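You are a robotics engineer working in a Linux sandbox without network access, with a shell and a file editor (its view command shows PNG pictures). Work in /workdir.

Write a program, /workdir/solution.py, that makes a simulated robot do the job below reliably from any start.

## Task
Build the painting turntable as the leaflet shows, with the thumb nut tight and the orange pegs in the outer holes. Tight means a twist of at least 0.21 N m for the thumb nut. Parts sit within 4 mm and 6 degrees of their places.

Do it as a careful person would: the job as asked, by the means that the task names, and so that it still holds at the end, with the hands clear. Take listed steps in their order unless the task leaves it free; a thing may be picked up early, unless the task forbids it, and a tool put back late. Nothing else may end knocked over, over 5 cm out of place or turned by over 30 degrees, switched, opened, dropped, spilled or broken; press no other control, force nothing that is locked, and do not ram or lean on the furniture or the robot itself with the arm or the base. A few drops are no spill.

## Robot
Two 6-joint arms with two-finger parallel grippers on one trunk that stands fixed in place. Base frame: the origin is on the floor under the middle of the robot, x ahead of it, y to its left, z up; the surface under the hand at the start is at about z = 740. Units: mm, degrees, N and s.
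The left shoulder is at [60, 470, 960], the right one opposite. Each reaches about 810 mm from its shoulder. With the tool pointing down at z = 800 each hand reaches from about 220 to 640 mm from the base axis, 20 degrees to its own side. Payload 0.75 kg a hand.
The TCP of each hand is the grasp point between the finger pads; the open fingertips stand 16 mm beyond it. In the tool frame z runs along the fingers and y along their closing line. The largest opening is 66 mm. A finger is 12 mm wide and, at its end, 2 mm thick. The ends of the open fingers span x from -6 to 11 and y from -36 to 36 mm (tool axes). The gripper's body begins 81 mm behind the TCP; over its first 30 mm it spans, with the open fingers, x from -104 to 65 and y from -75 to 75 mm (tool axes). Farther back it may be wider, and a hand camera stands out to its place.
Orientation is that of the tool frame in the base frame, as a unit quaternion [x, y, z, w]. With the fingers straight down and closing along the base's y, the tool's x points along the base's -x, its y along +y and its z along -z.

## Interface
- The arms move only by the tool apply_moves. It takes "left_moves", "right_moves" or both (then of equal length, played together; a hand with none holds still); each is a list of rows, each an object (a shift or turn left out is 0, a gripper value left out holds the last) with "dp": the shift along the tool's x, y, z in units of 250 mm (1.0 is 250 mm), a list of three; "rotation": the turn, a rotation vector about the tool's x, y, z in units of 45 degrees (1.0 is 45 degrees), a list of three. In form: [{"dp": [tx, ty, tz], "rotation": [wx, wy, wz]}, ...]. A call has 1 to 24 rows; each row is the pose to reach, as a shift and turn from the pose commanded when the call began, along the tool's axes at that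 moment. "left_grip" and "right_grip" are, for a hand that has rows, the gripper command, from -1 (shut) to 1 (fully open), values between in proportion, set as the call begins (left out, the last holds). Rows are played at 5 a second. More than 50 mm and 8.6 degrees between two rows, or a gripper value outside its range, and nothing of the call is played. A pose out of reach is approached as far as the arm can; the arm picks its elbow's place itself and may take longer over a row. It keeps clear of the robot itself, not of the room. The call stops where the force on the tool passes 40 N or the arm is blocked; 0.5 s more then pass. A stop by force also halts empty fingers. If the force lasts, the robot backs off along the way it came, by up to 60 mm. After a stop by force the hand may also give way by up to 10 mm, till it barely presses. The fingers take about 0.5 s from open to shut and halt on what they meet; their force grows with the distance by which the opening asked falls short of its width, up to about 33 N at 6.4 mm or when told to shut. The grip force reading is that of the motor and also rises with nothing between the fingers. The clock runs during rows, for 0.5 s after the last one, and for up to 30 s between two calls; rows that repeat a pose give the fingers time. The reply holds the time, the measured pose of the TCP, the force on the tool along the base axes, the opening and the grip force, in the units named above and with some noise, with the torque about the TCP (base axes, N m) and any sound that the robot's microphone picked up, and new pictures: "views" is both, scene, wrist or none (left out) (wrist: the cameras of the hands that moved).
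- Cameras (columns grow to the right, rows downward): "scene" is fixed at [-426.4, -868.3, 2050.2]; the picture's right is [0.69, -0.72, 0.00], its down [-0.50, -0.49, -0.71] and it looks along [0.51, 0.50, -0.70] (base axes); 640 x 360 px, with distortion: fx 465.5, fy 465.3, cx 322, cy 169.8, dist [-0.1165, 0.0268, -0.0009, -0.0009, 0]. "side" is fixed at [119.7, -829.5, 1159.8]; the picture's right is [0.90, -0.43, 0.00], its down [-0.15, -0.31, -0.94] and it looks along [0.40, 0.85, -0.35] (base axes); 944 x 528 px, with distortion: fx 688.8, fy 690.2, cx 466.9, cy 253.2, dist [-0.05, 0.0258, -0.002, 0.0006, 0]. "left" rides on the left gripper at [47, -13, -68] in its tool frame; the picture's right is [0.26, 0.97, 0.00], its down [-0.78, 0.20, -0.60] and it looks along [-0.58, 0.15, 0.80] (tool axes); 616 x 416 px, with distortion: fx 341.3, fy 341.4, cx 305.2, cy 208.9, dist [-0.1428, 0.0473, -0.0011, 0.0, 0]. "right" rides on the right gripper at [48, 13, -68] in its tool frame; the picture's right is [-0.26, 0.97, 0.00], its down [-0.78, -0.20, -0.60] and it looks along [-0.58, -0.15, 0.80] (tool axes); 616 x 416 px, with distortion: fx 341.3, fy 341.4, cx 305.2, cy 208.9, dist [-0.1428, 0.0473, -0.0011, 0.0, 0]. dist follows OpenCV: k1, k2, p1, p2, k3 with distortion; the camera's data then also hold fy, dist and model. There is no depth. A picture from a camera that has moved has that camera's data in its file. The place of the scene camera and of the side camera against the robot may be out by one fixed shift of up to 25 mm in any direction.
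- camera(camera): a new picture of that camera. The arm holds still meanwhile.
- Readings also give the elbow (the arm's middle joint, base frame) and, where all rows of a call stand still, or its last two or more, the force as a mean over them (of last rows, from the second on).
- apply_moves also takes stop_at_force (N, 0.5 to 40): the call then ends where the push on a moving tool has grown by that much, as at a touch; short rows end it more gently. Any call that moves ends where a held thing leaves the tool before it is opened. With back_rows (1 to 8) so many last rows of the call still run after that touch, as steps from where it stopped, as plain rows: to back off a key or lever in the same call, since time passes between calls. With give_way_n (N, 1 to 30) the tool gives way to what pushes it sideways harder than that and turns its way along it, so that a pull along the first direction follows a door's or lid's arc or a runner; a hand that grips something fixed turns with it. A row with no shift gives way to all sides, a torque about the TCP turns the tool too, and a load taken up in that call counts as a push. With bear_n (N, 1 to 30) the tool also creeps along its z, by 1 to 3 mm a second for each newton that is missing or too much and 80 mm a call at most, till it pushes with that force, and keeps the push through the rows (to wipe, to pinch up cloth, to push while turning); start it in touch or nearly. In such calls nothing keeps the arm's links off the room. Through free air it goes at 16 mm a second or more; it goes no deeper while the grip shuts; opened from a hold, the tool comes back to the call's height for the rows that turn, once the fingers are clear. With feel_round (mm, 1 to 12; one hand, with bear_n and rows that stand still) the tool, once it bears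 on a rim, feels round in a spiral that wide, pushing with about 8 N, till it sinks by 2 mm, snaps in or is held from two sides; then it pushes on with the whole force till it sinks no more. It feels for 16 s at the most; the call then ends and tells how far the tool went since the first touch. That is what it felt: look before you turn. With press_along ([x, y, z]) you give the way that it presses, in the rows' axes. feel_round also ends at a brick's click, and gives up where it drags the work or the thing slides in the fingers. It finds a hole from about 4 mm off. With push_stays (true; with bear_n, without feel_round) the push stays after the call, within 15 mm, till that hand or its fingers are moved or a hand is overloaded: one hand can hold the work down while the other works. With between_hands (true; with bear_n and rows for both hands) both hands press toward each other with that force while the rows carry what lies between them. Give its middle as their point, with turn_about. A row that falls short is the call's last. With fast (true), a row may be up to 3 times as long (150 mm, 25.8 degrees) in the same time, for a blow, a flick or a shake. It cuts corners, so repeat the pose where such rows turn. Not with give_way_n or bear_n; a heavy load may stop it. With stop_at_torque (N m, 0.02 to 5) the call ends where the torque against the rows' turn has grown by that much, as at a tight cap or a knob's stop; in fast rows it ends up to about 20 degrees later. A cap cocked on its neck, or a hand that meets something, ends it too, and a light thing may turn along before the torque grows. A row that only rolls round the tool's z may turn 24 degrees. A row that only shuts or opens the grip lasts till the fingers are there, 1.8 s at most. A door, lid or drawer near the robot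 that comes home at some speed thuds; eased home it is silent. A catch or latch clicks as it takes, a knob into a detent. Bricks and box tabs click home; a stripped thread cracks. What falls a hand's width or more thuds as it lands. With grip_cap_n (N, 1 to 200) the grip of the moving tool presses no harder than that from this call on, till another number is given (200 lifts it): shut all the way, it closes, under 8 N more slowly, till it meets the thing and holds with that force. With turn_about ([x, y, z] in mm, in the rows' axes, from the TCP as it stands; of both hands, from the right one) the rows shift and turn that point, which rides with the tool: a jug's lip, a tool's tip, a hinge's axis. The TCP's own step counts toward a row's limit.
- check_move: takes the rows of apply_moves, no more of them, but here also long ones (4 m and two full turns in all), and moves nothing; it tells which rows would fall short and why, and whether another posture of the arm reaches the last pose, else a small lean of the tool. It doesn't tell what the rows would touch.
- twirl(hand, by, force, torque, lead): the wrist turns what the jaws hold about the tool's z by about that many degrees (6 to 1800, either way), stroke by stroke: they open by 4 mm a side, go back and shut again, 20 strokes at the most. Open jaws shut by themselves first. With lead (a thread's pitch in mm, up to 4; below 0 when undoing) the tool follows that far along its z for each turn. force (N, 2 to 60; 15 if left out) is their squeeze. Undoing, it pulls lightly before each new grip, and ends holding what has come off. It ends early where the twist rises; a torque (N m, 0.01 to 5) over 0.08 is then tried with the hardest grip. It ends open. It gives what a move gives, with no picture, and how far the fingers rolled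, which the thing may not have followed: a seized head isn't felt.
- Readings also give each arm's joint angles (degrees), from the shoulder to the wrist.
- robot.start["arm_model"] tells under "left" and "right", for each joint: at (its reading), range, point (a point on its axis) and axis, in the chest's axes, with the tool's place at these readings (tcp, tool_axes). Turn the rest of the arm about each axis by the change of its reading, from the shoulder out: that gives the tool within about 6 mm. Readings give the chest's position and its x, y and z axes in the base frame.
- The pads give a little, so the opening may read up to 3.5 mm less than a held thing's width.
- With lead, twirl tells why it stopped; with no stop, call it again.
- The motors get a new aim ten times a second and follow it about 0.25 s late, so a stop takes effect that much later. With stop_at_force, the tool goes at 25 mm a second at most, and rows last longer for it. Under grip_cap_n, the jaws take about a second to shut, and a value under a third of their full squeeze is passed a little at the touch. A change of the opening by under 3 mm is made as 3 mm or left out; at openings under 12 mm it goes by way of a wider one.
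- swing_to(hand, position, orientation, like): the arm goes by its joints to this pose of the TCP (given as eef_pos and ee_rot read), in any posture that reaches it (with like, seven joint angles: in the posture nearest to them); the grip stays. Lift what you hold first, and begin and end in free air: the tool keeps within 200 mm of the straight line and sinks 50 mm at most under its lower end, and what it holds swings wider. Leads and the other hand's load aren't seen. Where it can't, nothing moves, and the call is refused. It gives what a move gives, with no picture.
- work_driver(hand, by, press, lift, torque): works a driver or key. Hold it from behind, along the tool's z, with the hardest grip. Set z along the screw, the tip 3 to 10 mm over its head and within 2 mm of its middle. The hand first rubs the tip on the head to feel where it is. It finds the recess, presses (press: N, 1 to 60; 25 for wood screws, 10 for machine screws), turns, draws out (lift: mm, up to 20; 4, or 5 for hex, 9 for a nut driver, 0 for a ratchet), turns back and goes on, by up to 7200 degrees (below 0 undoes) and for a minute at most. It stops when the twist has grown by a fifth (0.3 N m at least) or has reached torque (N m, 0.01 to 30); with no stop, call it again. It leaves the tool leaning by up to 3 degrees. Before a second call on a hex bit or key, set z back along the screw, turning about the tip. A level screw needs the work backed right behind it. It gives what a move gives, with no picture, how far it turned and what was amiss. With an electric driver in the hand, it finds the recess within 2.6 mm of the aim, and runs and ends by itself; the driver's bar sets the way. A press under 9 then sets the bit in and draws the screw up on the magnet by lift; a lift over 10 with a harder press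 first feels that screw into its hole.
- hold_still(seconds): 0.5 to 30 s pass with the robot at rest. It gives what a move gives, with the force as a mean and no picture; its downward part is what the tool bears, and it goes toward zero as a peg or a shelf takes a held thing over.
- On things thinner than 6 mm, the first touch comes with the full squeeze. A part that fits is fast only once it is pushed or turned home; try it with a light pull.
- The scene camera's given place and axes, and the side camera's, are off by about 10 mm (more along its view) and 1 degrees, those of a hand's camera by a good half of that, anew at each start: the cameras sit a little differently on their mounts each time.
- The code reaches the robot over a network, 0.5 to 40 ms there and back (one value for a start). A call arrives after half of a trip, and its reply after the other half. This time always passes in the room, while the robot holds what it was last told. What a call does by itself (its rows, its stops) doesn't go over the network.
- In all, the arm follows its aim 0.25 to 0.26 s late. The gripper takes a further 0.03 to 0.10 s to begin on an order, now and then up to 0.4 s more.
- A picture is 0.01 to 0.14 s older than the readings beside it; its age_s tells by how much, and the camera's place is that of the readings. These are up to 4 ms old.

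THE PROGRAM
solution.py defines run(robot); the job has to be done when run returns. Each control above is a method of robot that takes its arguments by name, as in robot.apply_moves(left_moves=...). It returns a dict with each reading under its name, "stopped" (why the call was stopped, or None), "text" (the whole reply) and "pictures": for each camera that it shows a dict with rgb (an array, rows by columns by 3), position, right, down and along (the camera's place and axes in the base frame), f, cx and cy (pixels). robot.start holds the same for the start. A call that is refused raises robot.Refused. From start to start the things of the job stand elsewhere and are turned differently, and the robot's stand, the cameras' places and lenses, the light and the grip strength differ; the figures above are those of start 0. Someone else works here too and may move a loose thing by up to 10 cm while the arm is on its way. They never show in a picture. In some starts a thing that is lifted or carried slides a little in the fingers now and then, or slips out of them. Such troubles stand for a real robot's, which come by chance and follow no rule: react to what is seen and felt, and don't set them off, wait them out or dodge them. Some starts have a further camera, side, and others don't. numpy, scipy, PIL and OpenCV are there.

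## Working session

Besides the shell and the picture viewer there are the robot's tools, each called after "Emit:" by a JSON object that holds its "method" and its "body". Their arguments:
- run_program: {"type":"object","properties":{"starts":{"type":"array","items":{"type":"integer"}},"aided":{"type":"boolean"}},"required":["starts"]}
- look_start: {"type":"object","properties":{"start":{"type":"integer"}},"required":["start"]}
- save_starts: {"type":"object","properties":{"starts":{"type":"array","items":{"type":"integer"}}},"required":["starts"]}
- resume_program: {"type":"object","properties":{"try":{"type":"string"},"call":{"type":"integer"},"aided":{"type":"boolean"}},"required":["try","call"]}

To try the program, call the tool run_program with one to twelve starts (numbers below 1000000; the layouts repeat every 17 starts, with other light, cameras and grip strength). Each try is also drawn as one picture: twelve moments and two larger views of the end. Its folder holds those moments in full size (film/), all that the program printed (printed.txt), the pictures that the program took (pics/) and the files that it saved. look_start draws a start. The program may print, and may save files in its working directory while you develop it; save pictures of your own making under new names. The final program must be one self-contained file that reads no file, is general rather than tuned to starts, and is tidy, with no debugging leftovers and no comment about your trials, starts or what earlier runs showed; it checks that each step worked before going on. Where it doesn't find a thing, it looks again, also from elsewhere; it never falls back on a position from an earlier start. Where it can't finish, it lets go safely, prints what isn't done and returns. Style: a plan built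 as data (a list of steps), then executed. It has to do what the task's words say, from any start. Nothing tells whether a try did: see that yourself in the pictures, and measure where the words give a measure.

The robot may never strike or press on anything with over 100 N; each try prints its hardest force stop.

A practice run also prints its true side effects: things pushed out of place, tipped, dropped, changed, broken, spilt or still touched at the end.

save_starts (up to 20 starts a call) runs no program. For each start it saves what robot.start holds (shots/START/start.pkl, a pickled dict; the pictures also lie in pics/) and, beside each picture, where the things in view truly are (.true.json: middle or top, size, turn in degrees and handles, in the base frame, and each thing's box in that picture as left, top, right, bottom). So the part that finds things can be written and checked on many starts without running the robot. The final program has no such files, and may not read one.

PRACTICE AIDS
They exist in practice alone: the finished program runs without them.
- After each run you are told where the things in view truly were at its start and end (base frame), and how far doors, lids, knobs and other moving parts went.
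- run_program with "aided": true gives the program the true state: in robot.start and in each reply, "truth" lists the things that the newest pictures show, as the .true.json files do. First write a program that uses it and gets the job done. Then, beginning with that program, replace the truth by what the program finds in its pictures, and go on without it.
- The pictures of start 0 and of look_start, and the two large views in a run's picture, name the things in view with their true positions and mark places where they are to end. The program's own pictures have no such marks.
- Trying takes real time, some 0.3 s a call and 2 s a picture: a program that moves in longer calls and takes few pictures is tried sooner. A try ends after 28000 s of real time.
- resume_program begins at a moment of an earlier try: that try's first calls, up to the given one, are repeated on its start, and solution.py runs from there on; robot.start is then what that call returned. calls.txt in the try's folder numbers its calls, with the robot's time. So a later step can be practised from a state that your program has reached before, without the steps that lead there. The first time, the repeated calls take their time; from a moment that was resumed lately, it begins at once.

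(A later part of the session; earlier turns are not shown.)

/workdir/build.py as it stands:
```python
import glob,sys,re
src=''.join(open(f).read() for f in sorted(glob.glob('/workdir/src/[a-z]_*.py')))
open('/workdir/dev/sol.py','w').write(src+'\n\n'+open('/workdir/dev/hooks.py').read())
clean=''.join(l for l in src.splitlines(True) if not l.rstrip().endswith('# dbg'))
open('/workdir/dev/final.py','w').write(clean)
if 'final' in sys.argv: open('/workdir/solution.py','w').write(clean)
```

```bash
cd /workdir; cat src/g_handling.py src/h_building.py; cat dev/dbg.py dev/mont.py
```

```text
# ---------------------------------------------------------------- handling things

PINCH = np.array([2.4, 0.0, 13.0])
TILTS = (0, 12, -12, 24, -24, 36, -36, 46, -46, 56, -56)
HOVER = 50.0
SURVEY = {'right': [(320, -40), (330, -260), (330, -470), (560, -480), (720, -440), (720, -240), (540, -260)],
          'left': [(680, 250), (700, 400), (560, 320), (430, 390), (430, 200)]}


def hold_at(spot, tilt):
    """The tool's pose in a part's axes, with its lowest corner at the spot's height."""
    rise = 2.8 * np.cos(np.radians(tilt)) + 5.0 * abs(np.sin(np.radians(tilt)))
    return spot @ shift(z=rise) @ turn('y', tilt) @ DOWN @ shift(*-PINCH)


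def view_pose(arm, point, azimuth, slant, distance, roll):
    """The tool's pose from which the camera looks at a point."""
    camera = (shift(*point) @ turn('z', -arm.sign * azimuth) @ turn('y', -slant) @ DOWN
              @ turn('z', 90 - arm.sign * roll) @ shift(z=-distance))
    return camera @ inv(arm.mount)


@dataclass
class Load:
    thing: Thing
    pose: np.ndarray   # in the tool's axes
    width: float       # the opening that was read when it was taken


@dataclass
class Grasp:
    cost: float
    tool: np.ndarray
    opening: float


class Hands:
    """Moves the arms clear of things, and takes and sets down parts."""

    def __init__(self, robot):
        self.robot = robot
        self.arms = {side: Arm(robot, side) for side in ('right', 'left')}
        self.bench = Bench()

    def other(self, arm):
        return self.arms['left' if arm.side == 'right' else 'right']

    # -- getting about

    def room(self, arm, pose):
        """How near the hand and its load come to anything at this pose."""
        bodies, without = [(hand_shape(round(arm.width)), pose)], ()
        if arm.load:
            bodies.append((arm.load.thing.shape, pose @ arm.load.pose))
            without = (arm.load.thing,)
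        return min(min(self.bench.clearance(shape, place, without), put(place, shape.skin)[:, 2].min() - TABLE)
                   for shape, place in bodies)

    def raised(self, arm, pose, height):
        """Joint angles above a pose, drawn toward the shoulder as far as the reach needs."""
        lowest = at(pose)[2] - 16
        if arm.load:
            lowest = min(lowest, put(pose @ arm.load.pose, arm.load.thing.shape.skin)[:, 2].min())
        pose = lifted(pose, max(0.0, height - lowest))
        inward = unit((arm.shoulder - at(pose)) * (1, 1, 0))
        for distance in range(0, 200, 8):
            joints = arm.joints_for(shift(*inward * distance) @ pose, slack=4.0)
            if joints is not None:
                return joints
        return arm.joints_for(self.rest_pose(arm))

    def travel(self, arm, pose):
        """Goes to a pose by the lowest way that keeps well clear of everything."""
        goal = arm.joints_for(pose, slack=1.5)
        if goal is None:
            raise Trouble('a place is out of reach')
        enough = min(25.0, 0.85 * self.room(arm, arm.pose), 0.85 * self.room(arm, pose))
        best = -np.inf, None
        for height in (0, 800, 870, 900, 950):
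            ends = [self.raised(arm, end, height) for end in (arm.pose, pose)]
            legs = [(arm.joints, ends[0], 20.0), (*ends, 42.0), (ends[1], goal, 20.0)]
            legs = [leg for leg in legs if np.abs(leg[1] - leg[0]).max() > 0.05] or legs[-1:]
            spare = min(self.room(arm, arm.pose_at(joints))
                        - (25.0 if norm(at(arm.pose_at(joints)) - at(pose)) > 60
                           and norm(at(arm.pose_at(joints)) - at(arm.pose)) > 60 and pace > 20 else enough)
                        for start, end, pace in legs for joints in arm.rows_to(start, end, 25.0))
            if spare > best[0]:
                best = spare, legs
            if spare >= 0:
                break
        note('  travel', arm.side, height, round(best[0], 1), round(enough, 1))  # dbg
        if best[0] < -20:
            raise Trouble('there is no free way for the %s hand' % arm.side)
        arm.follow([leg[1] for leg in best[1]], [leg[2] for leg in best[1]])

    def rest_pose(self, arm):
        point = np.array([250, arm.sign * 440, 1020])
        return shift(*point) @ turn('z', bearing_of(point - arm.shoulder)) @ DOWN

    def park(self, arm):
        if norm(at(arm.pose) - at(self.rest_pose(arm))) > 30:
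            self.travel(arm, self.rest_pose(arm))

    def views_of(self, arm, point, distance):
        """Reachable poses from which to look at a point, each from another side."""
        radial = -arm.sign * bearing_of(point - arm.shoulder)
        for swing, least, roll in ((0, 0, 150), (50, 25, 60), (-50, 25, 150), (0, 35, 0), (110, 20, -90)):
            for slant in range(least, 61, 5):
                pose = view_pose(arm, point, radial + swing, slant, distance, roll)
                if arm.joints_for(pose, slack=-2.0) is not None and self.room(arm, pose) > 20:
                    yield pose
                    break

    def look_from(self, arm, pose):
        self.travel(arm, pose)
        return arm.look()

    # -- choosing grasps

    def rate(self, arm, tool, width, without, rise=HOVER):
        """The cost of opening or shutting the fingers at this pose, and the best opening."""
        joints = [arm.joints_for(lifted(tool, height), slack=-2.0) for height in (0, rise)]
        if joints[0] is None or joints[1] is None or abs(tool[2, 1]) > 0.06:
            return None
        if np.abs(joints[1] - joints[0]).max() > 40:
            return None
        strain = (max(0, 45 - joints[1][2]) / 8 + max(0, 40 - min(joints[0][4], joints[1][4])) / 6
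                  + abs(joints[0][5]) / 400)
        best = None
        for spare in (22, 12):
            opening = min(round(width + spare), round(WIDEST))
            hand = hand_shape(opening)
            gap = min(self.bench.clearance(hand, lifted(tool, height), without) for height in (4, 20, rise))
            gap = min(gap, put(tool, hand.skin[hand.skin[:, 2] < -10])[:, 2].min() - TABLE)
            cost = strain + 25 / max(gap, 0.1) + 10 / spare
            if gap > 2.0 and (best is None or cost < best.cost):
                best = Grasp(cost, tool, opening)
            if gap > 8:
                break
        return best

    def cheapest(self, arm, tools, width, without, rise=HOVER):
        rated = [self.rate(arm, tool, width, without, rise) for tool in tools]
        return min(filter(None, rated), key=lambda grasp: grasp.cost, default=None)

    def choose_grasp(self, arm, thing, places, tilts=TILTS, rise=HOVER):
        """The best way to take a thing so that it can be let go at one of the places."""
        kind, best = thing.kind, None
        for tilt in tilts:
            if best and abs(tilt) / 8 + 3 > best.cost:
                break
            for spot in kind.spots:
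                hold = hold_at(spot, tilt)
                if hold[2, 2] * places[0][2, 2] > 0:
                    continue
                take = self.cheapest(arm, [thing.pose @ same @ hold for same in kind.alike],
                                     kind.width, (thing,))
                leave = take and self.cheapest(arm, [place @ hold for place in places], kind.width, (thing,), rise)
                if leave:
                    take.cost += leave.cost + abs(tilt) / 8
                    if best is None or take.cost < best.cost:
                        best = take
        return best

    # -- finding things

    def missing(self, side):
        return [kind for kind in KINDS.values() if kind.side == side
                and sum(thing.shape is kind.shape for thing in self.bench.things) < kind.count]

    def survey(self, arm):
        """Looks the arm's side of the table over until all its parts are known."""
        pictures = []
        for sweep in range(3):
            for x, y in SURVEY[arm.side]:
                views = list(self.views_of(arm, np.array([x, y, TABLE + 10]), 340))
                if views:
                    pictures.append(self.look_from(arm, views[sweep % len(views)]))
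            for _ in range(2):
                doubtful = [spot for kind in self.missing(arm.side) for spot in find(kind, pictures, self.bench)[:2]]
                if not self.missing(arm.side):
                    return
                for spot in doubtful:
                    for pose in list(self.views_of(arm, spot, 200))[sweep:sweep + 2]:
                        pictures.append(self.look_from(arm, pose))
            pictures = pictures[-10:]
        note('missing', [kind.shape.name for kind in self.missing(arm.side)])  # dbg

    def see_again(self, thing, pictures, half):
        """Measures a resting thing anew; False if it is not there."""
        others = self.bench.solids(thing)
        fit = examine(thing.shape, [thing.pose], pictures, others, half)
        note('  see', thing.shape.name, fit, 'moved', (at(fit.pose) - at(thing.pose)).round(1))  # dbg
        snap('see ' + thing.shape.name, pictures[-1], [(thing.shape, fit.pose)], others)  # dbg
        if fit.good(0.45, 0.15, 0.3):
            thing.pose = fit.pose
        return fit.good(0.45, 0.15, 0.3)

    def lose(self, thing):
        """Forgets where a part was, looks for it, and gives up the present try."""
        self.bench.things.remove(thing)
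        self.survey(self.arms[thing.kind.side])
        raise Trouble('the %s was not where it had been' % thing.shape.name)

    # -- taking and letting go

    def take(self, arm, thing, places, tilts=TILTS, rise=HOVER):
        """Takes a part in a way that lets it be brought to one of the places."""
        for _ in range(3):
            grasp = self.choose_grasp(arm, thing, places, tilts, rise)
            if grasp is None:
                raise Trouble('there is no way to take the %s' % thing.shape.name)
            hold, before = inv(thing.pose) @ grasp.tool, thing.pose
            note('  grasp', thing.shape.name, thing.pose, 'tool', grasp.tool, 'cost', grasp.cost, 'opening', grasp.opening)  # dbg
            arm.grip(grasp.opening + 20)
            pictures = [self.look_from(arm, lifted(grasp.tool, HOVER))]
            if not self.see_again(thing, pictures, 10):
                self.lose(thing)
            if norm(at(thing.pose) - at(before)) < 8:
                break
        clear = thing.shape.points_at(thing.pose)[:, 2].max() - put(thing.pose @ hold, PINCH)[2] + 8
        arm.settle(lifted(thing.pose @ hold, clear), 1.0)
        if not self.see_again(thing, pictures + [arm.look()], 4):
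            self.lose(thing)
        arm.grip(grasp.opening)
        arm.peck(thing.pose @ hold, clear - 8)
        error = step_of(inv(arm.pose) @ thing.pose @ hold)
        arm.grip(0)
        note('  shut', arm.width, arm.reply[arm.side + '_gripper_force'], 'error', error)  # dbg
        if not -4.5 < arm.width - thing.kind.width < 2.5 or arm.width < 0.8:
            self.let_go(arm, grasp.opening)
            self.lose(thing)
        arm.load = Load(thing, motion(error * (1, 0, 1, 0, 1, 0)) @ inv(hold), arm.width)
        self.rise(arm, 40)
        self.see_load(arm, arm.look())

    def rise(self, arm, height):
        start = arm.pose
        arm.goal = arm.joints.copy()
        for share, learn in ((0.2, 0.0), (0.55, 0.3), (1.0, 0.3)):
            arm.steer(lifted(start, share * height), learn)

    def see_load(self, arm, picture):
        """Measures how the part sits between the fingers."""
        load = arm.load
        pivot, pose = picture.tool @ shift(*PINCH), picture.tool @ load.pose
        fit = refine([(picture, load.thing.shape)], pose, [1.5, 0.3, 0.6, 0.5, 2, 0.5], pivot=pivot, reach=1.2)
        note('  load', load.thing.shape.name, fit, 'change', step_of(inv(pivot) @ fit.pose @ inv(pose) @ pivot), 'width', arm.width)  # dbg
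        snap('load ' + load.thing.shape.name, picture, [(load.thing.shape, fit.pose)])  # dbg
        if fit.good(0.45, 0.05, 0.3):
            load.pose = inv(picture.tool) @ fit.pose

    def let_go(self, arm, opening):
        """Opens the fingers and draws them straight up."""
        if arm.load:
            arm.load.thing.pose = arm.pose @ arm.load.pose
        arm.load = None
        arm.grip(opening)
        self.rise(arm, 40)

    def best_place(self, arm, places, rise=HOVER):
        """Of these poses for the load, the one that the hand has most room for."""
        thing = arm.load.thing
        grasp = self.cheapest(arm, [place @ inv(arm.load.pose) for place in places], thing.kind.width, (thing,), rise)
        if grasp is None:
            raise Trouble('the %s cannot be brought to its place' % thing.shape.name)
        return grasp.tool @ arm.load.pose, grasp.opening

    def set_down(self, arm, places):
        place, opening = self.best_place(arm, places)
        tool, thing = place @ inv(arm.load.pose), arm.load.thing
        self.travel(arm, lifted(tool, 25))
        arm.settle(lifted(tool, 7), 1.2)
        arm.peck(lifted(tool, -2), 5)
        self.let_go(arm, opening)
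        thing.pose = place
        self.see_again(thing, [arm.look()], 6)


# ---------------------------------------------------------------- building

# Views of the base: azimuth, slant, distance and the camera's roll.
FAR_VIEWS = [(30, 40, 340, 0), (20, 58, 380, 30), (0, 45, 300, 0), (80, 30, 300, 150), (140, 15, 230, -90),
             (100, 45, 300, -90), (60, 45, 380, -90), (60, 15, 230, -90), (-20, 45, 380, 120)]
NEAR_VIEWS = [(60, 20, 260, 0), (60, 5, 230, 150), (120, 30, 230, -90), (0, 30, 230, 60), (60, 10, 230, -90)]
WORK_X, WORK_YAW = 328.0, -7.0
LIFT = 9.0
HOPS = [(0, 0, 0)] + [(*(0.9 * np.sqrt(n) * np.array([np.cos(2.4 * n), np.sin(2.4 * n)])), 0) for n in range(1, 14)]


class Builder(Hands):

    def __init__(self, robot):
        super().__init__(robot)
        self.calibration = Calibration(list(self.arms.values()))
        self.calibration.new_place(self.bench.base.pose)

    def use(self, side):
        arm = self.arms[side]
        self.park(self.other(arm))
        return arm

    # -- calibrating

    def look_at_base(self, arm, views, swings):
        pictures, swings = [], list(swings)
        for view in views:
            pose = view_pose(arm, at(self.bench.base.pose), *view)
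            if arm.joints_for(pose) is not None and self.room(arm, pose) > 20:
                pictures.append(self.look_from(arm, pose))
                if arm.side not in self.calibration.sightings:
                    arm.grip(30)
                    self.calibration.see_fingers([pictures[-1], arm.look()])
                    arm.grip(WIDEST)
                fit = self.calibration.see_base(pictures[-1], swings[0])
                note('  base', arm.side, view, fit)  # dbg
                if fit.good(0.6, 0.25) and swings[1:]:
                    swings.pop(0)
                self.bench.move_base(self.calibration.base())
        for picture in pictures:
            if not self.calibration.agrees(picture):
                self.calibration.see_base(picture, 1.0)
        self.bench.move_base(self.calibration.base())
        note('calibrated', arm.side, self.bench.base.pose, arm.offsets, np.sqrt((self.calibration.misses(self.calibration.values) ** 2).mean(1)))  # dbg
        if sum(map(self.calibration.agrees, pictures)) < 3:
            raise Trouble('the %s camera does not find the base' % arm.side)
        return pictures

    def calibrate(self):
        pictures = []
        for side in self.arms:
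            own = self.look_at_base(self.use(side), FAR_VIEWS, (14, 8, 6, 6, 4, 3))
            self.calibration.see_fingers(own)
            self.calibration.see_white(own)
            pictures += own
        for picture in pictures:
            picture.place()
        self.bench.move_base(self.calibration.base())
        self.bench.things.append(Thing(LEAFLET, find_leaflet(pictures, self.bench).pose))

    def find_parts(self):
        for side in ('left', 'right'):
            self.survey(self.use(side))
        panels = sorted(self.bench.loose(PANEL), key=lambda panel: at(panel.pose)[1])
        middle = np.mean([at(panel.pose) for panel in panels], 0)
        self.bench.things.append(Thing(RACK, shift(*middle[:2], TABLE) @ turn('z', yaw_of(panels[0].pose))))
        for thing in self.bench.things: note('thing', thing.shape.name, thing.pose)  # dbg

    # -- moving the base

    def way_gap(self, thing, way):
        """How near a thing lies to the way that the base is slid along."""
        points = thing.shape.points_at(thing.pose) * (1, 1, 0)
        return min(BASE.gap_to(put(inv(pose), points) * (1, 1, 0) - UP) for pose in way)

    def plan_way(self):
        """Poses of the base from where it is to where both arms reach all of it."""
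        start = self.bench.base.pose
        fixed = [thing for thing in self.bench.things if thing.shape in (RACK, PANEL, POST)]
        for y in range(45, -21, -5):
            goal = shift(WORK_X, y, at(start)[2]) @ turn('z', WORK_YAW)
            bend = shift(min(at(start)[0], WORK_X + 90), min(at(start)[1], y), at(start)[2])
            way = [between(a, b, share) for a, b in ((start, bend), (bend, goal))
                   for share in np.linspace(0, 1, int(norm(at(b) - at(a)) / 7) + 2)[1:]]
            if all(self.way_gap(thing, way[::-2]) > min(12, self.way_gap(thing, [start]) - 1) for thing in fixed):
                break
        return way

    def free_places(self, arm, thing):
        """Poses for a thing, resting as it does, on a free spot near the arm."""
        level = turn('z', -yaw_of(thing.pose)) @ shift(*-thing.middle * (1, 1, 0)) @ thing.pose
        spots = [shift(x, arm.sign * y) for x in range(270, 500, 25) for y in range(175, 480, 25)]
        around = block_shape('', (-45, 45), (-45, 45), (0, 30), 15.0)

        def worth(spot):
            gap = self.bench.clearance(around, lifted(spot, TABLE), (thing,))
            return gap - norm(at(spot)[:2] - (380, arm.sign * 250)) / 30
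        spot = max(spots, key=worth)
        return [spot @ yaw @ level for yaw in ROUND]

    def move_aside(self, arm, thing, places):
        self.take(arm, thing, places)
        self.set_down(arm, places)

    def clear_way(self):
        way = self.plan_way()
        note('way', way[-1])  # dbg
        for thing in list(self.bench.things):
            if thing.shape in (BEARING, HUB, NUT, PEG, CROSS_ARM):
                if self.way_gap(thing, way) < min(18, self.way_gap(thing, [self.bench.base.pose]) - 2):
                    arm = self.use('right')
                    self.move_aside(arm, thing, self.free_places(arm, thing))

    def draw_base(self):
        """Takes the base by its pin, bears most of its weight and slides it nearer."""
        arm, base, way = self.use('right'), self.bench.base, self.plan_way()
        start, width = base.pose, 10
        holds = [turn('z', yaw) @ hold_at(shift(z=5), tilt) for tilt in range(24, 58, 4) for yaw in range(0, 360, 15)]
        rated = [([self.rate(arm, pose @ hold, width, (base,)) for pose in (start, way[-1])], hold) for hold in holds]
        hold = min(((ends, hold) for ends, hold in rated if all(ends)),
                   key=lambda entry: sum(end.cost for end in entry[0]) + lean_of(entry[1] @ DOWN) / 8)[1]
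        note('hold', start @ hold)  # dbg
        arm.grip(width + 24)
        self.travel(arm, lifted(start @ hold, HOVER))
        arm.settle(lifted(start @ hold, PIN_HEIGHT), 1.0)
        arm.peck(start @ hold, PIN_HEIGHT - 8)
        arm.grip(0)
        note('  shut', arm.width)  # dbg
        taken, pin = arm.pose, put(inv(arm.pose), at(start) + UP * 10)
        pull = unit(at(way[-1]) - at(start)) * 2.5
        for share in (0.5, 1.0):
            arm.steer(taken, force=share * (pull + UP * LIFT))
        for pose in way + way[-1:] * 3:
            for _ in range(6):
                here = put(arm.pose, pin) * (1, 1, 0)
                lag = at(pose) * (1, 1, 0) - here
                twist = wrap(yaw_of(pose) - yaw_of(arm.pose @ inv(taken) @ start))
                note('    drag', here, lag, twist, (arm.command - arm.joints).round(1), arm.force, arm.width, put(arm.pose, pin)[2])  # dbg
                arm.tug(shift(*here + 0.6 * lag) @ turn('z', 0.4 * twist) @ shift(*-here) @ arm.pose)
                if norm(lag) < 14:
                    break
            else:
                raise Trouble('the base does not slide')
        arm.relax()
        yaw = yaw_of(arm.pose @ inv(taken) @ start)
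        self.bench.move_base(shift(*put(arm.pose, pin)[:2], at(start)[2]) @ turn('z', yaw))
        note('dragged', base.pose)  # dbg
        self.let_go(arm, width + 24)

    def measure_base(self):
        self.calibration.new_place(self.bench.base.pose)
        for side, swings in (('right', (14, 3, 2)), ('left', (4, 2))):
            arm = self.use(side)
            arm.grip(WIDEST)
            self.look_at_base(arm, NEAR_VIEWS, swings)

    # -- fitting parts

    def fetch(self, arm, thing, places, tilts, rise):
        """Takes a part for one of the places, by way of a free spot if need be."""
        if self.choose_grasp(arm, thing, places, tilts, rise) is None:
            spots = [spot for spot in self.free_places(arm, thing)[::2]
                     if self.choose_grasp(arm, Thing(thing.shape, spot), places, tilts, rise)]
            self.move_aside(arm, thing, spots)
        self.take(arm, thing, places, tilts, rise)

    def insert(self, arm, place, mouth, force):
        """Lowers the load to a place that it enters mouth mm higher up; tells what is left."""
        thing, tool = arm.load.thing, place @ inv(arm.load.pose)
        points = thing.shape.points_at(place)
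        foot = put(inv(tool), np.r_[points.mean(0)[:2], points[:, 2].min()])
        arm.settle(lifted(tool, mouth + 5), 0.5, foot)
        picture = arm.look()  # dbg
        snap('hover', picture, [(thing.shape, arm.pose @ arm.load.pose)] + [(other.shape, other.pose) for other in self.bench.things if other.fitted])  # dbg
        height = mouth - 6
        for hop in HOPS:
            aim = shift(*hop) @ tool
            arm.peck(lifted(aim, height), 3)
            if arm.miss(aim, foot)[2] < height + 3:
                break
            note('  blocked at', arm.miss(aim, foot), hop)  # dbg
            arm.steer(lifted(aim, mouth + 6))
        else:
            raise Trouble('the %s does not go in' % thing.shape.name)
        while arm.miss(aim, foot)[2] < height + 3:
            height -= 5
            arm.steer(lifted(aim, height))
        arm.steer(lifted(aim, arm.miss(aim, foot)[2] - 1), force=-UP * force)
        left = arm.miss(aim, foot)[2]
        note('  lowered', thing.shape.name, 'left', left, 'mouth', mouth, 'at', inv(self.bench.base.pose) @ arm.pose @ arm.load.pose)  # dbg
        arm.steer(lifted(aim, left - 1))
        return left

    def fit_part(self, side, thing, seats, mouth, force=8, tilts=TILTS):
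        arm = self.use(side)
        places = [seat @ same for seat in seats for same in thing.kind.alike]
        self.fetch(arm, thing, places, tilts, mouth + 22)
        place, opening = self.best_place(arm, places, mouth + 22)
        self.travel(arm, lifted(place @ inv(arm.load.pose), mouth + 20))
        self.see_load(arm, arm.look())
        self.insert(arm, place, mouth, force)
        snap('down', arm.look(), [(thing.shape, arm.pose @ arm.load.pose)])  # dbg
        self.let_go(arm, opening)
        thing.fitted = True
        thing.pose = shift(*at(thing.pose) - at(place)) @ place
        self.see_again(thing, [arm.look()], 3)
        note('fitted', thing.shape.name, inv(self.bench.base.pose) @ thing.pose)  # dbg

    def fit_bearing(self):
        self.fit_part('right', self.bench.loose(BEARING)[0], [self.bench.base.pose], PIN_HEIGHT)

    def fit_hub(self):
        self.fit_part('right', self.bench.loose(HUB)[0], [self.bench.base.pose], PIN_HEIGHT)


PLAN = [Builder.calibrate, Builder.find_parts, Builder.clear_way, Builder.draw_base, Builder.measure_base,
        Builder.fit_bearing, Builder.fit_hub]
import os
os.environ.setdefault('OMP_NUM_THREADS','1'); os.environ.setdefault('OPENBLAS_NUM_THREADS','1')
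import sys,pickle,glob,time
from sol import *
from mont import mont
cv2.setNumThreads(1)
np.set_printoptions(suppress=True,precision=2,linewidth=200)
def bgr(p,g=.6): return np.ascontiguousarray((255*(p.rgb[...,::-1]/255.)**g).astype('u1'))
def draw(im,p,shape,pose,col=(0,0,255),others=NO_SOLIDS,s=1,o=(0,0)):
    si=Sight(p,shape,pose,others)
    for u in p.project(put(pose,si.edges[:,:3])):
        u=(u-o+.5)*s-.5; cv2.circle(im,(int(u[0]*16),int(u[1]*16)),10 if s==1 else 18,col,-1,cv2.LINE_AA,4)
    return im
def maskline(im,p):
    cv2.drawContours(im,cv2.findContours(p.free,1,2)[0],-1,(255,255,0),1); return im
def crop(p,shape,pose,size=300,others=NO_SOLIDS,pad=1.25,text='',dots=True,centre=None,half=None):
    u=p.project(shape.points_at(pose)); u=np.clip(u,0,[616,416]); c=(u.min(0)+u.max(0))/2; h=max(np.ptp(u,axis=0).max()/2*pad,15)
    if centre is not None: c=p.project(np.array(centre,float)); h=half*p.scale(np.array(centre,float))
    s=size/2/h; o=c-h; M=np.array([[s,0,(-o[0]+.5)*s-.5],[0,s,(-o[1]+.5)*s-.5]]); im=cv2.warpAffine(bgr(p),M,(size,size),flags=cv2.INTER_CUBIC)
    if dots: draw(im,p,shape,pose,others=others,s=s+1e-6,o=o)
    cv2.putText(im,text,(2,12),0,.42,(0,255,255),1); return im
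DATA={int(f.split('start')[1].split('/')[0]):f for f in sorted(glob.glob('/workdir/runs/01[012]_*/data.pkl'))}
def load(n):
    st,out=pickle.load(open(DATA[n],'rb'))
    class R: start=st
    A={s:Arm(R,s) for s in('right','left')}; P=[]
    for s,t,r in out:
        A[s].read(r); p=Picture(A[s]); p.tag=t; p.truth=r.get('truth',[]); P.append(p)
    return A,P
def loadc(n):
    A,P=load(n); c=pickle.load(open(f'/workdir/tmp/cal_{n}.pkl','rb'))
    for s,a in A.items(): a.offsets,a.mount=c[s]
    for p in P: p.place()
    C=Calibration(list(A.values())); C.base=lambda: c['base']
    for a in A.values(): C.see_white([p for p in P if p.arm is a and p.tag=='cal'])
    return A,P,c['base']
def truth(n):
    import json
    try: return json.load(open(f'/workdir/shots/{n%17}/pics/000_scene.true.json'))['things']
    except Exception: return []
SH={'ball bearing':BEARING,'turntable hub':HUB,'cross arm':CROSS_ARM,'canvas peg':PEG,'grooved post':POST,'splash panel':PANEL}
def tpose(t):
    h=t['size'][2]
    return shift(*t['centre'])@turn('z',t['yaw'])@turn('x',t['tilt'])@shift(z=-h/2)
def ortho(P,z,xr=(150,900),yr=(-560,540),c=1.5):
    xs,ys=np.arange(xr[1],xr[0],-c),np.arange(yr[1],yr[0],-c)
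    pts=np.dstack(np.meshgrid(xs,ys,[z],indexing='ij')).astype('f4'); tot=0; W=1e-9
    for p in P:
        u=p.project(pts); d=pts-at(p.pose); w=(-unit(d)[...,2])**24*sample(p.free,u)
        tot=tot+w[...,None]*sample(bgr(p),u); W=W+w
    im=np.ascontiguousarray((tot/W[...,None]).astype('u1'))
    for x in range(0,1000,100):
        for y in range(-600,600,100): cv2.drawMarker(im,(int((yr[1]-y)/c),int((xr[1]-x)/c)),(0,255,255),0,7 if y else 13)
    return im

SHAPES={s.name:s for s in list(KINDS)+[BASE,LEAFLET,RACK,STAND]}
def bench_of(n):
    b=Bench(); L=pickle.load(open(f'/workdir/tmp/bench_{n}.pkl','rb')); b.move_base(L[0][1])
    b.things+=[Thing(SHAPES[s],p) for s,p in L[2:]]
    pan=b.loose(PANEL); m=np.mean([at(p.pose) for p in pan],0); b.things.append(Thing(RACK,shift(*m[:2],TABLE)@turn('z',yaw_of(pan[0].pose))))
    return b
def plan_view(things,s=.36,text='',extra=()):
    im=np.full((int(720*s),int(1100*s),3),255,'u1'); col={'red':(0,0,255),'orange':(0,140,255),'wood':(40,120,170),'grey':(110,110,110),'black':(0,0,0),'blue':(255,0,0),None:(0,170,0)}
    for sh,P,c in [(t.shape,t.pose,col[t.shape.colour]) for t in things]+list(extra):
        p=sh.points_at(P); u=np.c_[550-p[:,1],870-p[:,0]]*s
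        cv2.polylines(im,[cv2.convexHull((u*16).astype('i4'))],True,c,1,cv2.LINE_AA,4)
    cv2.putText(im,text,(2,12),0,.42,(0,0,0),1); im[-1]=0; im[:,-1]=0; return im
import sys,cv2,numpy as np,os
def mont(files,out,cols=3,scale=1.0,rot=False,crop=None):
    ims=[]
    for f in files:
        i=cv2.imread(f) if isinstance(f,str) else f.copy()
        if crop: i=i[crop[1]:crop[3],crop[0]:crop[2]].copy()
        if rot: i=i[::-1,::-1].copy()
        i=cv2.resize(i,None,fx=scale,fy=scale,interpolation=cv2.INTER_CUBIC if scale>=1 else cv2.INTER_AREA)
        if isinstance(f,str): cv2.putText(i,os.path.basename(f)[:-4],(5,18),0,.6,(0,255,255),1)
        ims.append(i)
    H=max(i.shape[0] for i in ims);W=max(i.shape[1] for i in ims)
    ims=[cv2.copyMakeBorder(i,0,H-i.shape[0],0,W-i.shape[1],0) for i in ims]
    cols=min(cols,len(ims))
    while len(ims)%cols: ims.append(ims[0]*0)
    cv2.imwrite(out,np.vstack([np.hstack(ims[k:k+cols]) for k in range(0,len(ims),cols)]))
if __name__=='__main__':
    mont(sys.argv[4:],sys.argv[1],int(sys.argv[2]),float(sys.argv[3]))
```

```bash
cd /workdir; python3 build.py; cat solution.py; echo '{}' > dev/cfg.json; ls runs | tail -5
```

```text
import sys; sys.path.insert(0,'/workdir/dev')
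from runner import run
021_start0
021_start1
021_start2
022_start3
023_start0
```

Emit:
{"method": "run_program", "body": {"starts": [5,1,2]}}

```text
start 5: the program ran to its end; ended at 242 s after 115 calls; force stops 0; side effects: none; picture: runs/024_start5/film.png
truly, at the start (base frame, mm): ball bearing middle [398.0, 79.0, 744.0], turned 139.0 degrees; turntable hub middle [290.0, -99.0, 764.0], turned -37.0 degrees; cross arm middle [452.0, -211.0, 746.0], turned -19.0 degrees; cross arm middle [682.0, -297.0, 746.0], turned -15.0 degrees; canvas peg middle [411.0, -319.0, 756.0], turned 104.0 degrees; grooved post middle [458.0, 407.0, 788.0], turned -81.0 degrees; splash panel middle [471.0, 308.0, 788.0], turned 11.0 degrees; canvas peg middle [418.0, -372.0, 756.0], turned -11.0 degrees; grooved post middle [624.0, 318.0, 788.0], turned -72.0 degrees; splash panel middle [478.0, 273.0, 788.0], turned 11.0 degrees; canvas peg middle [549.0, -140.0, 756.0], turned -7.0 degrees; grooved post middle [659.0, 256.0, 788.0], turned -86.0 degrees; splash panel middle [485.0, 237.0, 788.0], turned 11.0 degrees; canvas peg middle [637.0, -160.0, 756.0], turned -155.0 degrees; grooved post middle [654.0, 420.0, 788.0], turned -106.0 degrees; splash panel middle [491.0, 202.0, 788.0], turned 11.0 degrees
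truly, at the end (base frame, mm): ball bearing middle [271.0, -176.0, 744.0], turned 4.0 degrees; turntable hub middle [321.0, -300.0, 764.0], turned -59.0 degrees; cross arm middle [452.0, -211.0, 746.0], turned -19.0 degrees; cross arm middle [682.0, -297.0, 746.0], turned -15.0 degrees; canvas peg middle [411.0, -319.0, 756.0], turned 104.0 degrees; grooved post middle [458.0, 407.0, 788.0], turned -81.0 degrees; splash panel middle [471.0, 308.0, 788.0], turned 11.0 degrees; canvas peg middle [418.0, -372.0, 756.0], turned -11.0 degrees; grooved post middle [624.0, 318.0, 788.0], turned -72.0 degrees; splash panel middle [478.0, 273.0, 788.0], turned 11.0 degrees; canvas peg middle [549.0, -140.0, 756.0], turned -7.0 degrees; grooved post middle [659.0, 256.0, 788.0], turned -86.0 degrees; splash panel middle [485.0, 237.0, 788.0], turned 11.0 degrees; canvas peg middle [637.0, -160.0, 756.0], turned -155.0 degrees; grooved post middle [654.0, 420.0, 788.0], turned -106.0 degrees; splash panel middle [491.0, 202.0, 788.0], turned 11.0 degrees
failed in step 3 Traceback (most recent call last):
  File "/workdir/dev/runner.py", line 40, in run
    try: PLAN[i](b)
         ~~~~~~~^^^
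  File "/workdir/dev/sol.py", line 1537, in draw_base
    hold = min(((ends, hold) for ends, hold in rated if all(ends)),
           ~~~^^^^^^^^^^^^^^^^^^^^^^^^^^^^^^^^^^^^^^^^^^^^^^^^^^^^^
               key=lambda entry: sum(end.cost for end in entry[0]) + lean_of(entry[1] @ DOWN) / 8)[1]
               ^^^^^^^^^^^^^^^^^^^^^^^^^^^^^^^^^^^^^^^^^^^^^^^^^^^^^^^^^^^^^^^^^^^^^^^^^^^^^^^^^^^
ValueError: min() iterable argument is empty

start 1: the program ran to its end; ended at 148 s after 68 calls; force stops 0; side effects: none; picture: runs/024_start1/film.png
truly, at the start (base frame, mm): 
truly, at the end (base frame, mm): 
failed in step 3 Traceback (most recent call last):
  File "/workdir/dev/runner.py", line 40, in run
    try: PLAN[i](b)
         ~~~~~~~^^^
  File "/workdir/dev/sol.py", line 1537, in draw_base
    hold = min(((ends, hold) for ends, hold in rated if all(ends)),
           ~~~^^^^^^^^^^^^^^^^^^^^^^^^^^^^^^^^^^^^^^^^^^^^^^^^^^^^^
               key=lambda entry: sum(end.cost for end in entry[0]) + lean_of(entry[1] @ DOWN) / 8)[1]
               ^^^^^^^^^^^^^^^^^^^^^^^^^^^^^^^^^^^^^^^^^^^^^^^^^^^^^^^^^^^^^^^^^^^^^^^^^^^^^^^^^^^
ValueError: min() iterable argument is empty

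start 2: the program ran to its end; ended at 199 s after 92 calls; force stops 0; side effects: none; picture: runs/024_start2/film.png
truly, at the start (base frame, mm): 
truly, at the end (base frame, mm): 
failed in step 3 Traceback (most recent call last):
  File "/workdir/dev/runner.py", line 40, in run
    try: PLAN[i](b)
         ~~~~~~~^^^
  File "/workdir/dev/sol.py", line 1537, in draw_base
    hold = min(((ends, hold) for ends, hold in rated if all(ends)),
           ~~~^^^^^^^^^^^^^^^^^^^^^^^^^^^^^^^^^^^^^^^^^^^^^^^^^^^^^
               key=lambda entry: sum(end.cost for end in entry[0]) + lean_of(entry[1] @ DOWN) / 8)[1]
               ^^^^^^^^^^^^^^^^^^^^^^^^^^^^^^^^^^^^^^^^^^^^^^^^^^^^^^^^^^^^^^^^^^^^^^^^^^^^^^^^^^^
ValueError: min() iterable argument is empty
```

```bash
cd /workdir; cat runs/024_start5/log.txt | cut -c1-220; ls runs/024_start5 runs/024_start5/snaps
```

```text
   0 === step 0 calibrate wall 0 cpu 1
   0   travel left 0 5.00 25.00
   1   travel right 0 5.00 25.00
   6   base right (30, 40, 340, 0) [(571.2 10.2 771.7 y-4.0 l1.0) m0.85 s0.77 t1.00]
   6   travel right 0 5.00 25.00
   8   base right (20, 58, 380, 30) [(555.7 15.5 764.1 y-2.7 l1.8) m0.89 s0.84 t1.00]
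   8   travel right 0 5.00 25.00
  10   base right (80, 30, 300, 150) [(554.0 22.7 765.0 y0.5 l0.4) m0.85 s0.81 t1.00]
  10   travel right 0 5.00 25.00
  12   base right (100, 45, 300, -90) [(552.9 23.6 768.3 y0.6 l0.2) m0.86 s0.95 t1.00]
  12   travel right 0 5.00 25.00
  15   base right (60, 45, 380, -90) [(553.9 23.2 768.6 y0.5 l0.2) m0.82 s1.00 t1.00]
  15   travel right 0 5.00 25.00
  17   base right (-20, 45, 380, 120) [(554.1 24.0 768.5 y0.5 l0.3) m0.87 s0.85 t1.00]
  17 calibrated right (554.4 24.1 768.0 y0.5 l0.0) [-0.09 -0.29  0.52  1.42  0.14 -4.8 ] [0.69 0.97 1.14 0.58 1.16 0.67 0.77]
  17   travel right 0 5.00 25.00
  19   travel left 0 5.00 25.00
  24   base left (30, 40, 340, 0) [(565.2 18.7 769.6 y-1.0 l1.8) m0.83 s0.77 t1.00]
  24   travel left 0 5.00 25.00
  26   base left (20, 58, 380, 30) [(559.1 21.7 768.3 y-0.0 l0.1) m0.88 s0.90 t1.00]
  26   travel left 0 5.00 25.00
  28   base left (0, 45, 300, 0) [(560.4 18.6 768.3 y0.0 l0.2) m0.84 s0.82 t1.00]
  28   travel left 0 5.00 25.00
  30   base left (80, 30, 300, 150) [(561.0 18.5 769.7 y0.1 l0.4) m0.83 s0.79 t1.00]
  30   travel left 0 5.00 25.00
  32   base left (140, 15, 230, -90) [(558.5 19.2 767.8 y0.2 l0.4) m0.93 s0.53 t1.00]
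  32   travel left 0 5.00 25.00
  34   base left (100, 45, 300, -90) [(559.2 18.4 768.8 y0.2 l0.2) m0.83 s0.94 t1.00]
  34   travel left 0 5.00 25.00
  37   base left (60, 45, 380, -90) [(558.8 19.2 769.0 y0.2 l0.2) m0.80 s1.00 t1.00]
  37   travel left 0 5.00 25.00
  39   base left (60, 15, 230, -90) [(558.7 18.0 768.4 y0.1 l0.2) m0.83 s0.62 t1.00]
  39   travel left 0 5.00 25.00
  41   base left (-20, 45, 380, 120) [(559.0 19.4 769.0 y-0.0 l0.4) m0.86 s0.89 t1.00]
  41 calibrated left (558.8 18.6 768.9 y0.1 l0.0) [ 0.39 -0.03 -0.46 -1.69  0.91 -0.37] [0.81 0.82 0.85 0.73 1.41 0.9  0.93 0.44 0.77 1.   1.07 0.81 0.58 0.75 0.74 0.9  1.51]
  41 === step 1 find_parts wall 58 cpu 18
  41   travel left 0 5.00 25.00
  45   travel left 0 5.00 25.00
  47   travel left 0 5.00 25.00
  49   travel left 0 5.00 25.00
  51   travel left 0 5.00 25.00
  53   find panel [(490.6 200.5 750.6 y10.1 l0.0) m0.75 s0.77 t0.71]
  53   find panel [(477.5 271.0 749.6 y10.2 l0.0) m0.82 s0.99 t0.36]
  53   find panel [(471.0 306.2 749.1 y10.5 l0.0) m0.82 s0.88 t0.66]
  53   find panel [(483.5 236.9 746.0 y10.8 l0.0) m0.62 s0.75 t0.50]
  53   find post [(658.3 254.0 741.6 y93.0 l0.0) m0.92 s1.00 t1.00]
  53   find post [(456.6 404.4 740.2 y7.9 l0.0) m0.83 s1.00 t1.00]
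  53   find post [(623.5 315.8 741.0 y17.4 l0.0) m0.85 s1.00 t1.00]
  53   find post [(652.7 417.3 740.8 y73.4 l0.0) m0.87 s1.00 t0.93]
  53   travel left 0 5.00 25.00
  54   travel right 0 5.00 25.00
  56   travel right 0 5.00 25.00
  58   travel right 0 5.00 25.00
  60   travel right 0 5.00 25.00
  62   travel right 0 5.00 25.00
  64   travel right 0 5.00 25.00
  66   travel right 0 5.00 25.00
  68   find peg strip [(577.1 -391.9 740.6 y-0.0 l0.0) m0.80 s0.87 t0.97]
  68   find cross arm [(678.6 -299.7 750.8 y164.9 l180.0) m0.93 s1.00 t0.90]
  68   find cross arm [(448.5 -212.8 736.4 y160.8 l0.0) m0.86 s1.00 t1.00]
  68   find hub [(286.6 -101.5 738.4 y53.1 l0.0) m0.70 s1.00 t1.00]
  68   find bearing [(394.5 75.2 739.5 y-0.0 l0.0) m0.83 s1.00 t0.68]
  68   find thumb nut [(690.4 -202.6 740.7 y0.0 l0.0) m0.79 s1.00 t0.84]
  68   find peg [(633.1 -161.2 738.0 y-0.0 l0.0) m0.73 s1.00 t0.79]
  68   find peg [(544.4 -142.1 739.3 y0.0 l0.0) m0.66 s1.00 t0.71]
  68   find peg [(415.4 -374.2 740.1 y0.0 l0.0) m0.71 s1.00 t0.63]
  68   find peg [(408.3 -320.9 740.5 y0.0 l0.0) m0.68 s1.00 t0.59]
  68 thing base (558.7 18.7 768.9 y0.0 l0.0)
  68 thing robot stand (0.0 0.0 740.0 y0.0 l0.0)
  68 thing leaflet (725.1 74.3 745.6 y-1.3 l0.9)
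  68 thing panel (490.6 200.5 750.6 y10.1 l0.0)
  68 thing panel (477.5 271.0 749.6 y10.2 l0.0)
  68 thing panel (471.0 306.2 749.1 y10.5 l0.0)
  68 thing panel (483.5 236.9 746.0 y10.8 l0.0)
  68 thing post (658.3 254.0 741.6 y93.0 l0.0)
  68 thing post (456.6 404.4 740.2 y7.9 l0.0)
  68 thing post (623.5 315.8 741.0 y17.4 l0.0)
  68 thing post (652.7 417.3 740.8 y73.4 l0.0)
  68 thing peg strip (577.1 -391.9 740.6 y-0.0 l0.0)
  68 thing cross arm (678.6 -299.7 750.8 y164.9 l180.0)
  68 thing cross arm (448.5 -212.8 736.4 y160.8 l0.0)
  68 thing hub (286.6 -101.5 738.4 y53.1 l0.0)
  68 thing bearing (394.5 75.2 739.5 y-0.0 l0.0)
  68 thing thumb nut (690.4 -202.6 740.7 y0.0 l0.0)
  68 thing peg (633.1 -161.2 738.0 y-0.0 l0.0)
  68 thing peg (544.4 -142.1 739.3 y0.0 l0.0)
  68 thing peg (415.4 -374.2 740.1 y0.0 l0.0)
  68 thing peg (408.3 -320.9 740.5 y0.0 l0.0)
  68 thing rack (480.6 253.6 740.0 y10.1 l0.0)
  68 === step 2 clear_way wall 93 cpu 29
  68 way (328.0 45.0 768.9 y-7.0 l0.0)
  68   grasp hub (286.6 -101.5 738.4 y53.1 l0.0) tool (288.0 -99.6 764.2 y-126.9 l180.0) cost 4.16 opening 66
  69   travel right 870 3.90 22.10
  72   see hub [(289.5 -98.1 739.3 y52.2 l0.0) m0.76 s1.00 t0.62] moved [2.9 3.4 0.9]
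  73       . r z808.3 e [0.1 1.2 1.8] r [-0.2 -0.1  0.1] dq [ 0.14  0.04 -0.5  -0.19  0.6   0.11] tr [-0.   0.5  0.8  0.2 -0.7 -0. ] F [1. 1. 2.]  
  74       . r z808.3 e [ 0.3 -0.4  0.4] r [ 0.1 -0.1 -0.1] dq [-0.05 -0.12  0.13 -0.04 -0.1   0.11] tr [ 0.   0.6  0.6  0.3 -0.5 -0.1] F [ 0. -0.  1.]  
  75   see hub [(289.5 -98.1 739.3 y52.1 l0.0) m0.78 s1.00 t0.65] moved [ 0. -0. -0.]
  77       . r z765.1 e [-0.3 -0.4  0.2] r [ 0.2  0.  -0.2] dq [-0.05 -0.16  0.26  0.17 -0.22  0.03] tr [ 0.1  0.7  0.4  0.1 -0.4 -0.1] F [0. 1. 2.] hold 
  78   shut 57.50 29.20 error [-0.5   0.03  0.25  0.13  0.11 -0.19]
  79       . r z773.0 e [-1.5 -2.2 -4.1] r [-0.6  0.5  0. ] dq [-0.04  0.55 -0.02  0.17  0.23 -0.18] tr [ 0.1 -1.4  0.6  0.1 -0.6  0.1] F [ 3.  4. -6.] hold 
  80       . r z787.0 e [-1.  -1.6 -3.6] r [-0.2  0.2  0. ] dq [-0.03  0.31  0.31  0.11 -0.37 -0.15] tr [ 0.1 -1.2 -0.2  0.1 -0.   0.1] F [ 1.  1. -5.]  
  81       . r z805.0 e [-0.7 -1.2 -3.6] r [-0.1  0.1 -0.1] dq [-0.03  0.3   0.32  0.07 -0.46 -0.01] tr [ 0.1 -1.3 -0.3  0.1  0.2 -0. ] F [ 0.  2. -6.]  
  82   load hub [(288.9 -99.1 777.1 y51.7 l0.4) m0.60 s0.90 t0.49] change [-0.28 -0.18 -1.06 -0.1  -0.52  0.15] width 57.50
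  82   travel right 800 3.50 19.90
  84       . r z770.4 e [-1.9  2.1  1.8] r [ 0.4  0.2 -0.1] dq [ 0.18 -0.39  0.12  0.88  0.24 -0.42] tr [-0.1  0.7  0.3 -0.7 -0.6  0.4] F [1. 1. 1.]  
  85       . r z770.4 e [-0.1  0.1 -0.1] r [ 0.1 -0.1 -0.2] dq [-0.02 -0.03  0.1   0.12 -0.18  0.05] tr [-0.1  0.7  0.2 -0.7 -0.4  0.3] F [1. 1. 1.]  
  86       . r z761.4 e [-0.1  0.2  2.2] r [ 0.2 -0.2 -0.2] dq [-0.03 -0.5   0.21  0.2   0.02 -0.04] tr [-0.1  1.2  0.1 -0.9 -0.5  0.4] F [-1. -1. 15.] hold 
  88       . r z769.2 e [0.  0.1 0.8] r [ 0.1 -0.1  0. ] dq [ 0.02 -0.18  0.06 -0.02  0.01  0.01] tr [-0.1 -0.5  0.2 -0.7 -0.3  0.3] F [ 2.  1. -4.] hold 
  89       . r z783.2 e [0.6 0.9 1.5] r [ 0.3 -0.4  0.1] dq [ 0.05 -0.36  0.14  0.05 -0.25 -0.04] tr [-0.2 -0.3 -0.4 -0.7  0.   0.4] F [ 0.  0. -4.]  
  90       . r z801.2 e [0.4 0.8 0.2] r [ 0.3 -0.3  0.1] dq [ 0.02 -0.17  0.22  0.15 -0.52 -0.2 ] tr [-0.1 -0.4 -0.5 -0.8  0.4  0.5] F [ 0.  0. -3.]  
  91   see hub [(319.8 -299.9 738.2 y30.6 l0.0) m0.75 s1.00 t0.87] moved [-0.2  0.1 -0.2]
  91   grasp bearing (394.5 75.2 739.5 y-0.0 l0.0) tool (387.3 73.3 756.5 y15.0 l156.0) cost 6.05 opening 52
  92   travel right 0 0.20 12.30
  94   see bearing [(396.1 79.2 740.9 y-0.0 l0.0) m0.93 s1.00 t0.97] moved [1.5 4.  1.4]
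  95       . r z768.8 e [ 4.2 -3.1 -2.8] r [-0.7 -0.3 -0.5] dq [-0.26  0.75 -0.92 -0.54  0.75  0.19] tr [ 0.1  0.1  0.6 -0.3 -1.   0.2] F [-2. -5.  3.]  
  96       . r z768.8 e [ 0.3 -0.8 -1.8] r [-0.2 -0.2  0. ] dq [ 0.02  0.12  0.15 -0.29 -0.12  0.15] tr [ 0.1  0.1  0.3 -0.1 -0.8  0.1] F [-4. -8.  2.]  
  97       . r z768.8 e [ 0.8 -0.1  0.7] r [-0.1 -0.  -0.1] dq [-0.05  0.12 -0.37  0.    0.3  -0.1 ] tr [ 0.1  0.   0.8 -0.2 -1.1  0.2] F [-1. -4.  2.]  
  98   see bearing [(396.1 79.0 741.5 y-0.0 l0.0) m0.93 s1.00 t0.83] moved [ 0.  -0.1  0.6]
 100       . r z758.5 e [-0.1 -0.5 -0.1] r [-0.1 -0.1  0.2] dq [ 0.   -0.15  0.32 -0.08 -0.13 -0.18] tr [ 0.1  0.2  0.3 -0.1 -0.8  0.4] F [-4. -8.  2.] hold 
 101   shut 28.80 29.20 error [ 0.29 -0.48  0.06  0.04 -0.01  0.28]
 102       . r z766.2 e [-1.2 -2.6 -8. ] r [-0.6  0.3  0. ] dq [-0.01  0.59  0.26 -0.01 -0.15  0.05] tr [ 0.1 -1.9  0.8 -0.1 -0.6 -0.1] F [ 2.  4. -4.] hold 
 103       . r z780.2 e [-0.4 -0.4 -6.3] r [-0.2 -0.   0.2] dq [ 0.02  0.51  0.22 -0.15 -0.62  0.05] tr [ 0.1 -1.8  0.9  0.1 -0.1 -0.1] F [ 5. 10. -4.]  
 104       . r z798.2 e [-0.8 -1.3 -5.8] r [-0.7  0.2  0.1] dq [ 0.05  0.75 -0.48 -0.03  0.43 -0.17] tr [ 0.1 -2.2  1.   0.  -1.   0.2] F [ 0.  2. -4.]  
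 105   load bearing [(395.4 79.1 776.3 y0.1 l0.7) m0.99 s0.88 t0.67] change [ 0.4  -0.14 -0.1   0.   -0.15 -0.  ] width 28.80
 105   travel right 800 3.70 20.80
 108       . r z763.1 e [-0.2  0.3  3.6] r [ 0.5 -0.7 -0.2] dq [ 0.12 -1.01  0.82 -0.13 -0.63  0.44] tr [-0.   0.7 -0.2  0.1 -0.3 -0.2] F [-2. -3.  2.]  
 109       . r z763.1 e [-0.1  0.1  0.9] r [0.  0.3 0.2] dq [-0.05 -0.03 -0.12  0.13  0.27 -0.36] tr [ 0.   0.6  0.  -0.  -0.6  0.2] F [-1. -3.  1.]  
 110       . r z754.1 e [-0.3 -0.1  3.2] r [-0.1  0.1  0.2] dq [ 0.08 -0.37 -0.02 -0.08  0.53 -0.1 ] tr [-0.1  1.   0.   0.1 -1.   0.1] F [-3. -7. 10.] hold 
 112       . r z765.4 e [-2.7  1.5 -1.6] r [0.1 0.2 0.1] dq [ 0.33  0.19  0.04  0.29 -0.19  0.06] tr [-0.3 -1.   0.5 -0.3 -0.1 -0. ] F [ 2.  3. -3.] hold 
 113       . r z779.4 e [-2.5  1.3 -1.5] r [-0.   0.2  0.3] dq [ 0.34  0.2   0.02  0.17 -0.11 -0.05] tr [-0.3 -1.   0.5 -0.1 -0.2 -0.1] F [ 1.  3. -3.]  
 114       . r z797.4 e [-1.8  1.4 -1.1] r [0.  0.2 0.3] dq [ 0.28  0.2  -0.1   0.16 -0.01 -0.17] tr [-0.4 -1.   0.1 -0.2 -0.3  0. ] F [-0.  0. -3.]  
 115   see bearing [(269.9 -175.2 739.9 y-135.0 l0.0) m1.00 s1.00 t1.00] moved [-0.1 -0.2  0.4]
 115 === step 3 draw_base wall 138 cpu 38
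 115 Traceback (most recent call last):
  File "/workdir/dev/runner.py", line 40, in run
    try: PLAN[i](b)
         ~~~~~~~^^^
  File "/workdir/dev/sol.py", line 1537, in draw_base
    hold = min(((ends, hold) for ends, hold in rated if all(ends)),
           ~~~^^^^^^^^^^^^^^^^^^^^^^^^^^^^^^^^^^^^^^^^^^^^^^^^^^^^^
               key=lambda entry: sum(end.cost for end in entry[0]) + lean_of(entry[1] @ DOWN) / 8)[1]
               ^^^^^^^^^^^^^^^^^^^^^^^^^^^^^^^^^^^^^^^^^^^^^^^^^^^^^^^^^^^^^^^^^^^^^^^^^^^^^^^^^^^
ValueError: min() iterable argument is empty

runs/024_start5:
calls.txt
film
film.png
log.txt
pics
printed.txt
snaps
solution.py
state_1_41.pkl
state_2_68.pkl
state_3_115.pkl

runs/024_start5/snaps:
0072_see_hub.jpg
0075_see_hub.jpg
0082_load_hub.jpg
0091_see_hub.jpg
0094_see_bearing.jpg
0098_see_bearing.jpg
0105_load_bearing.jpg
0115_see_bearing.jpg
```

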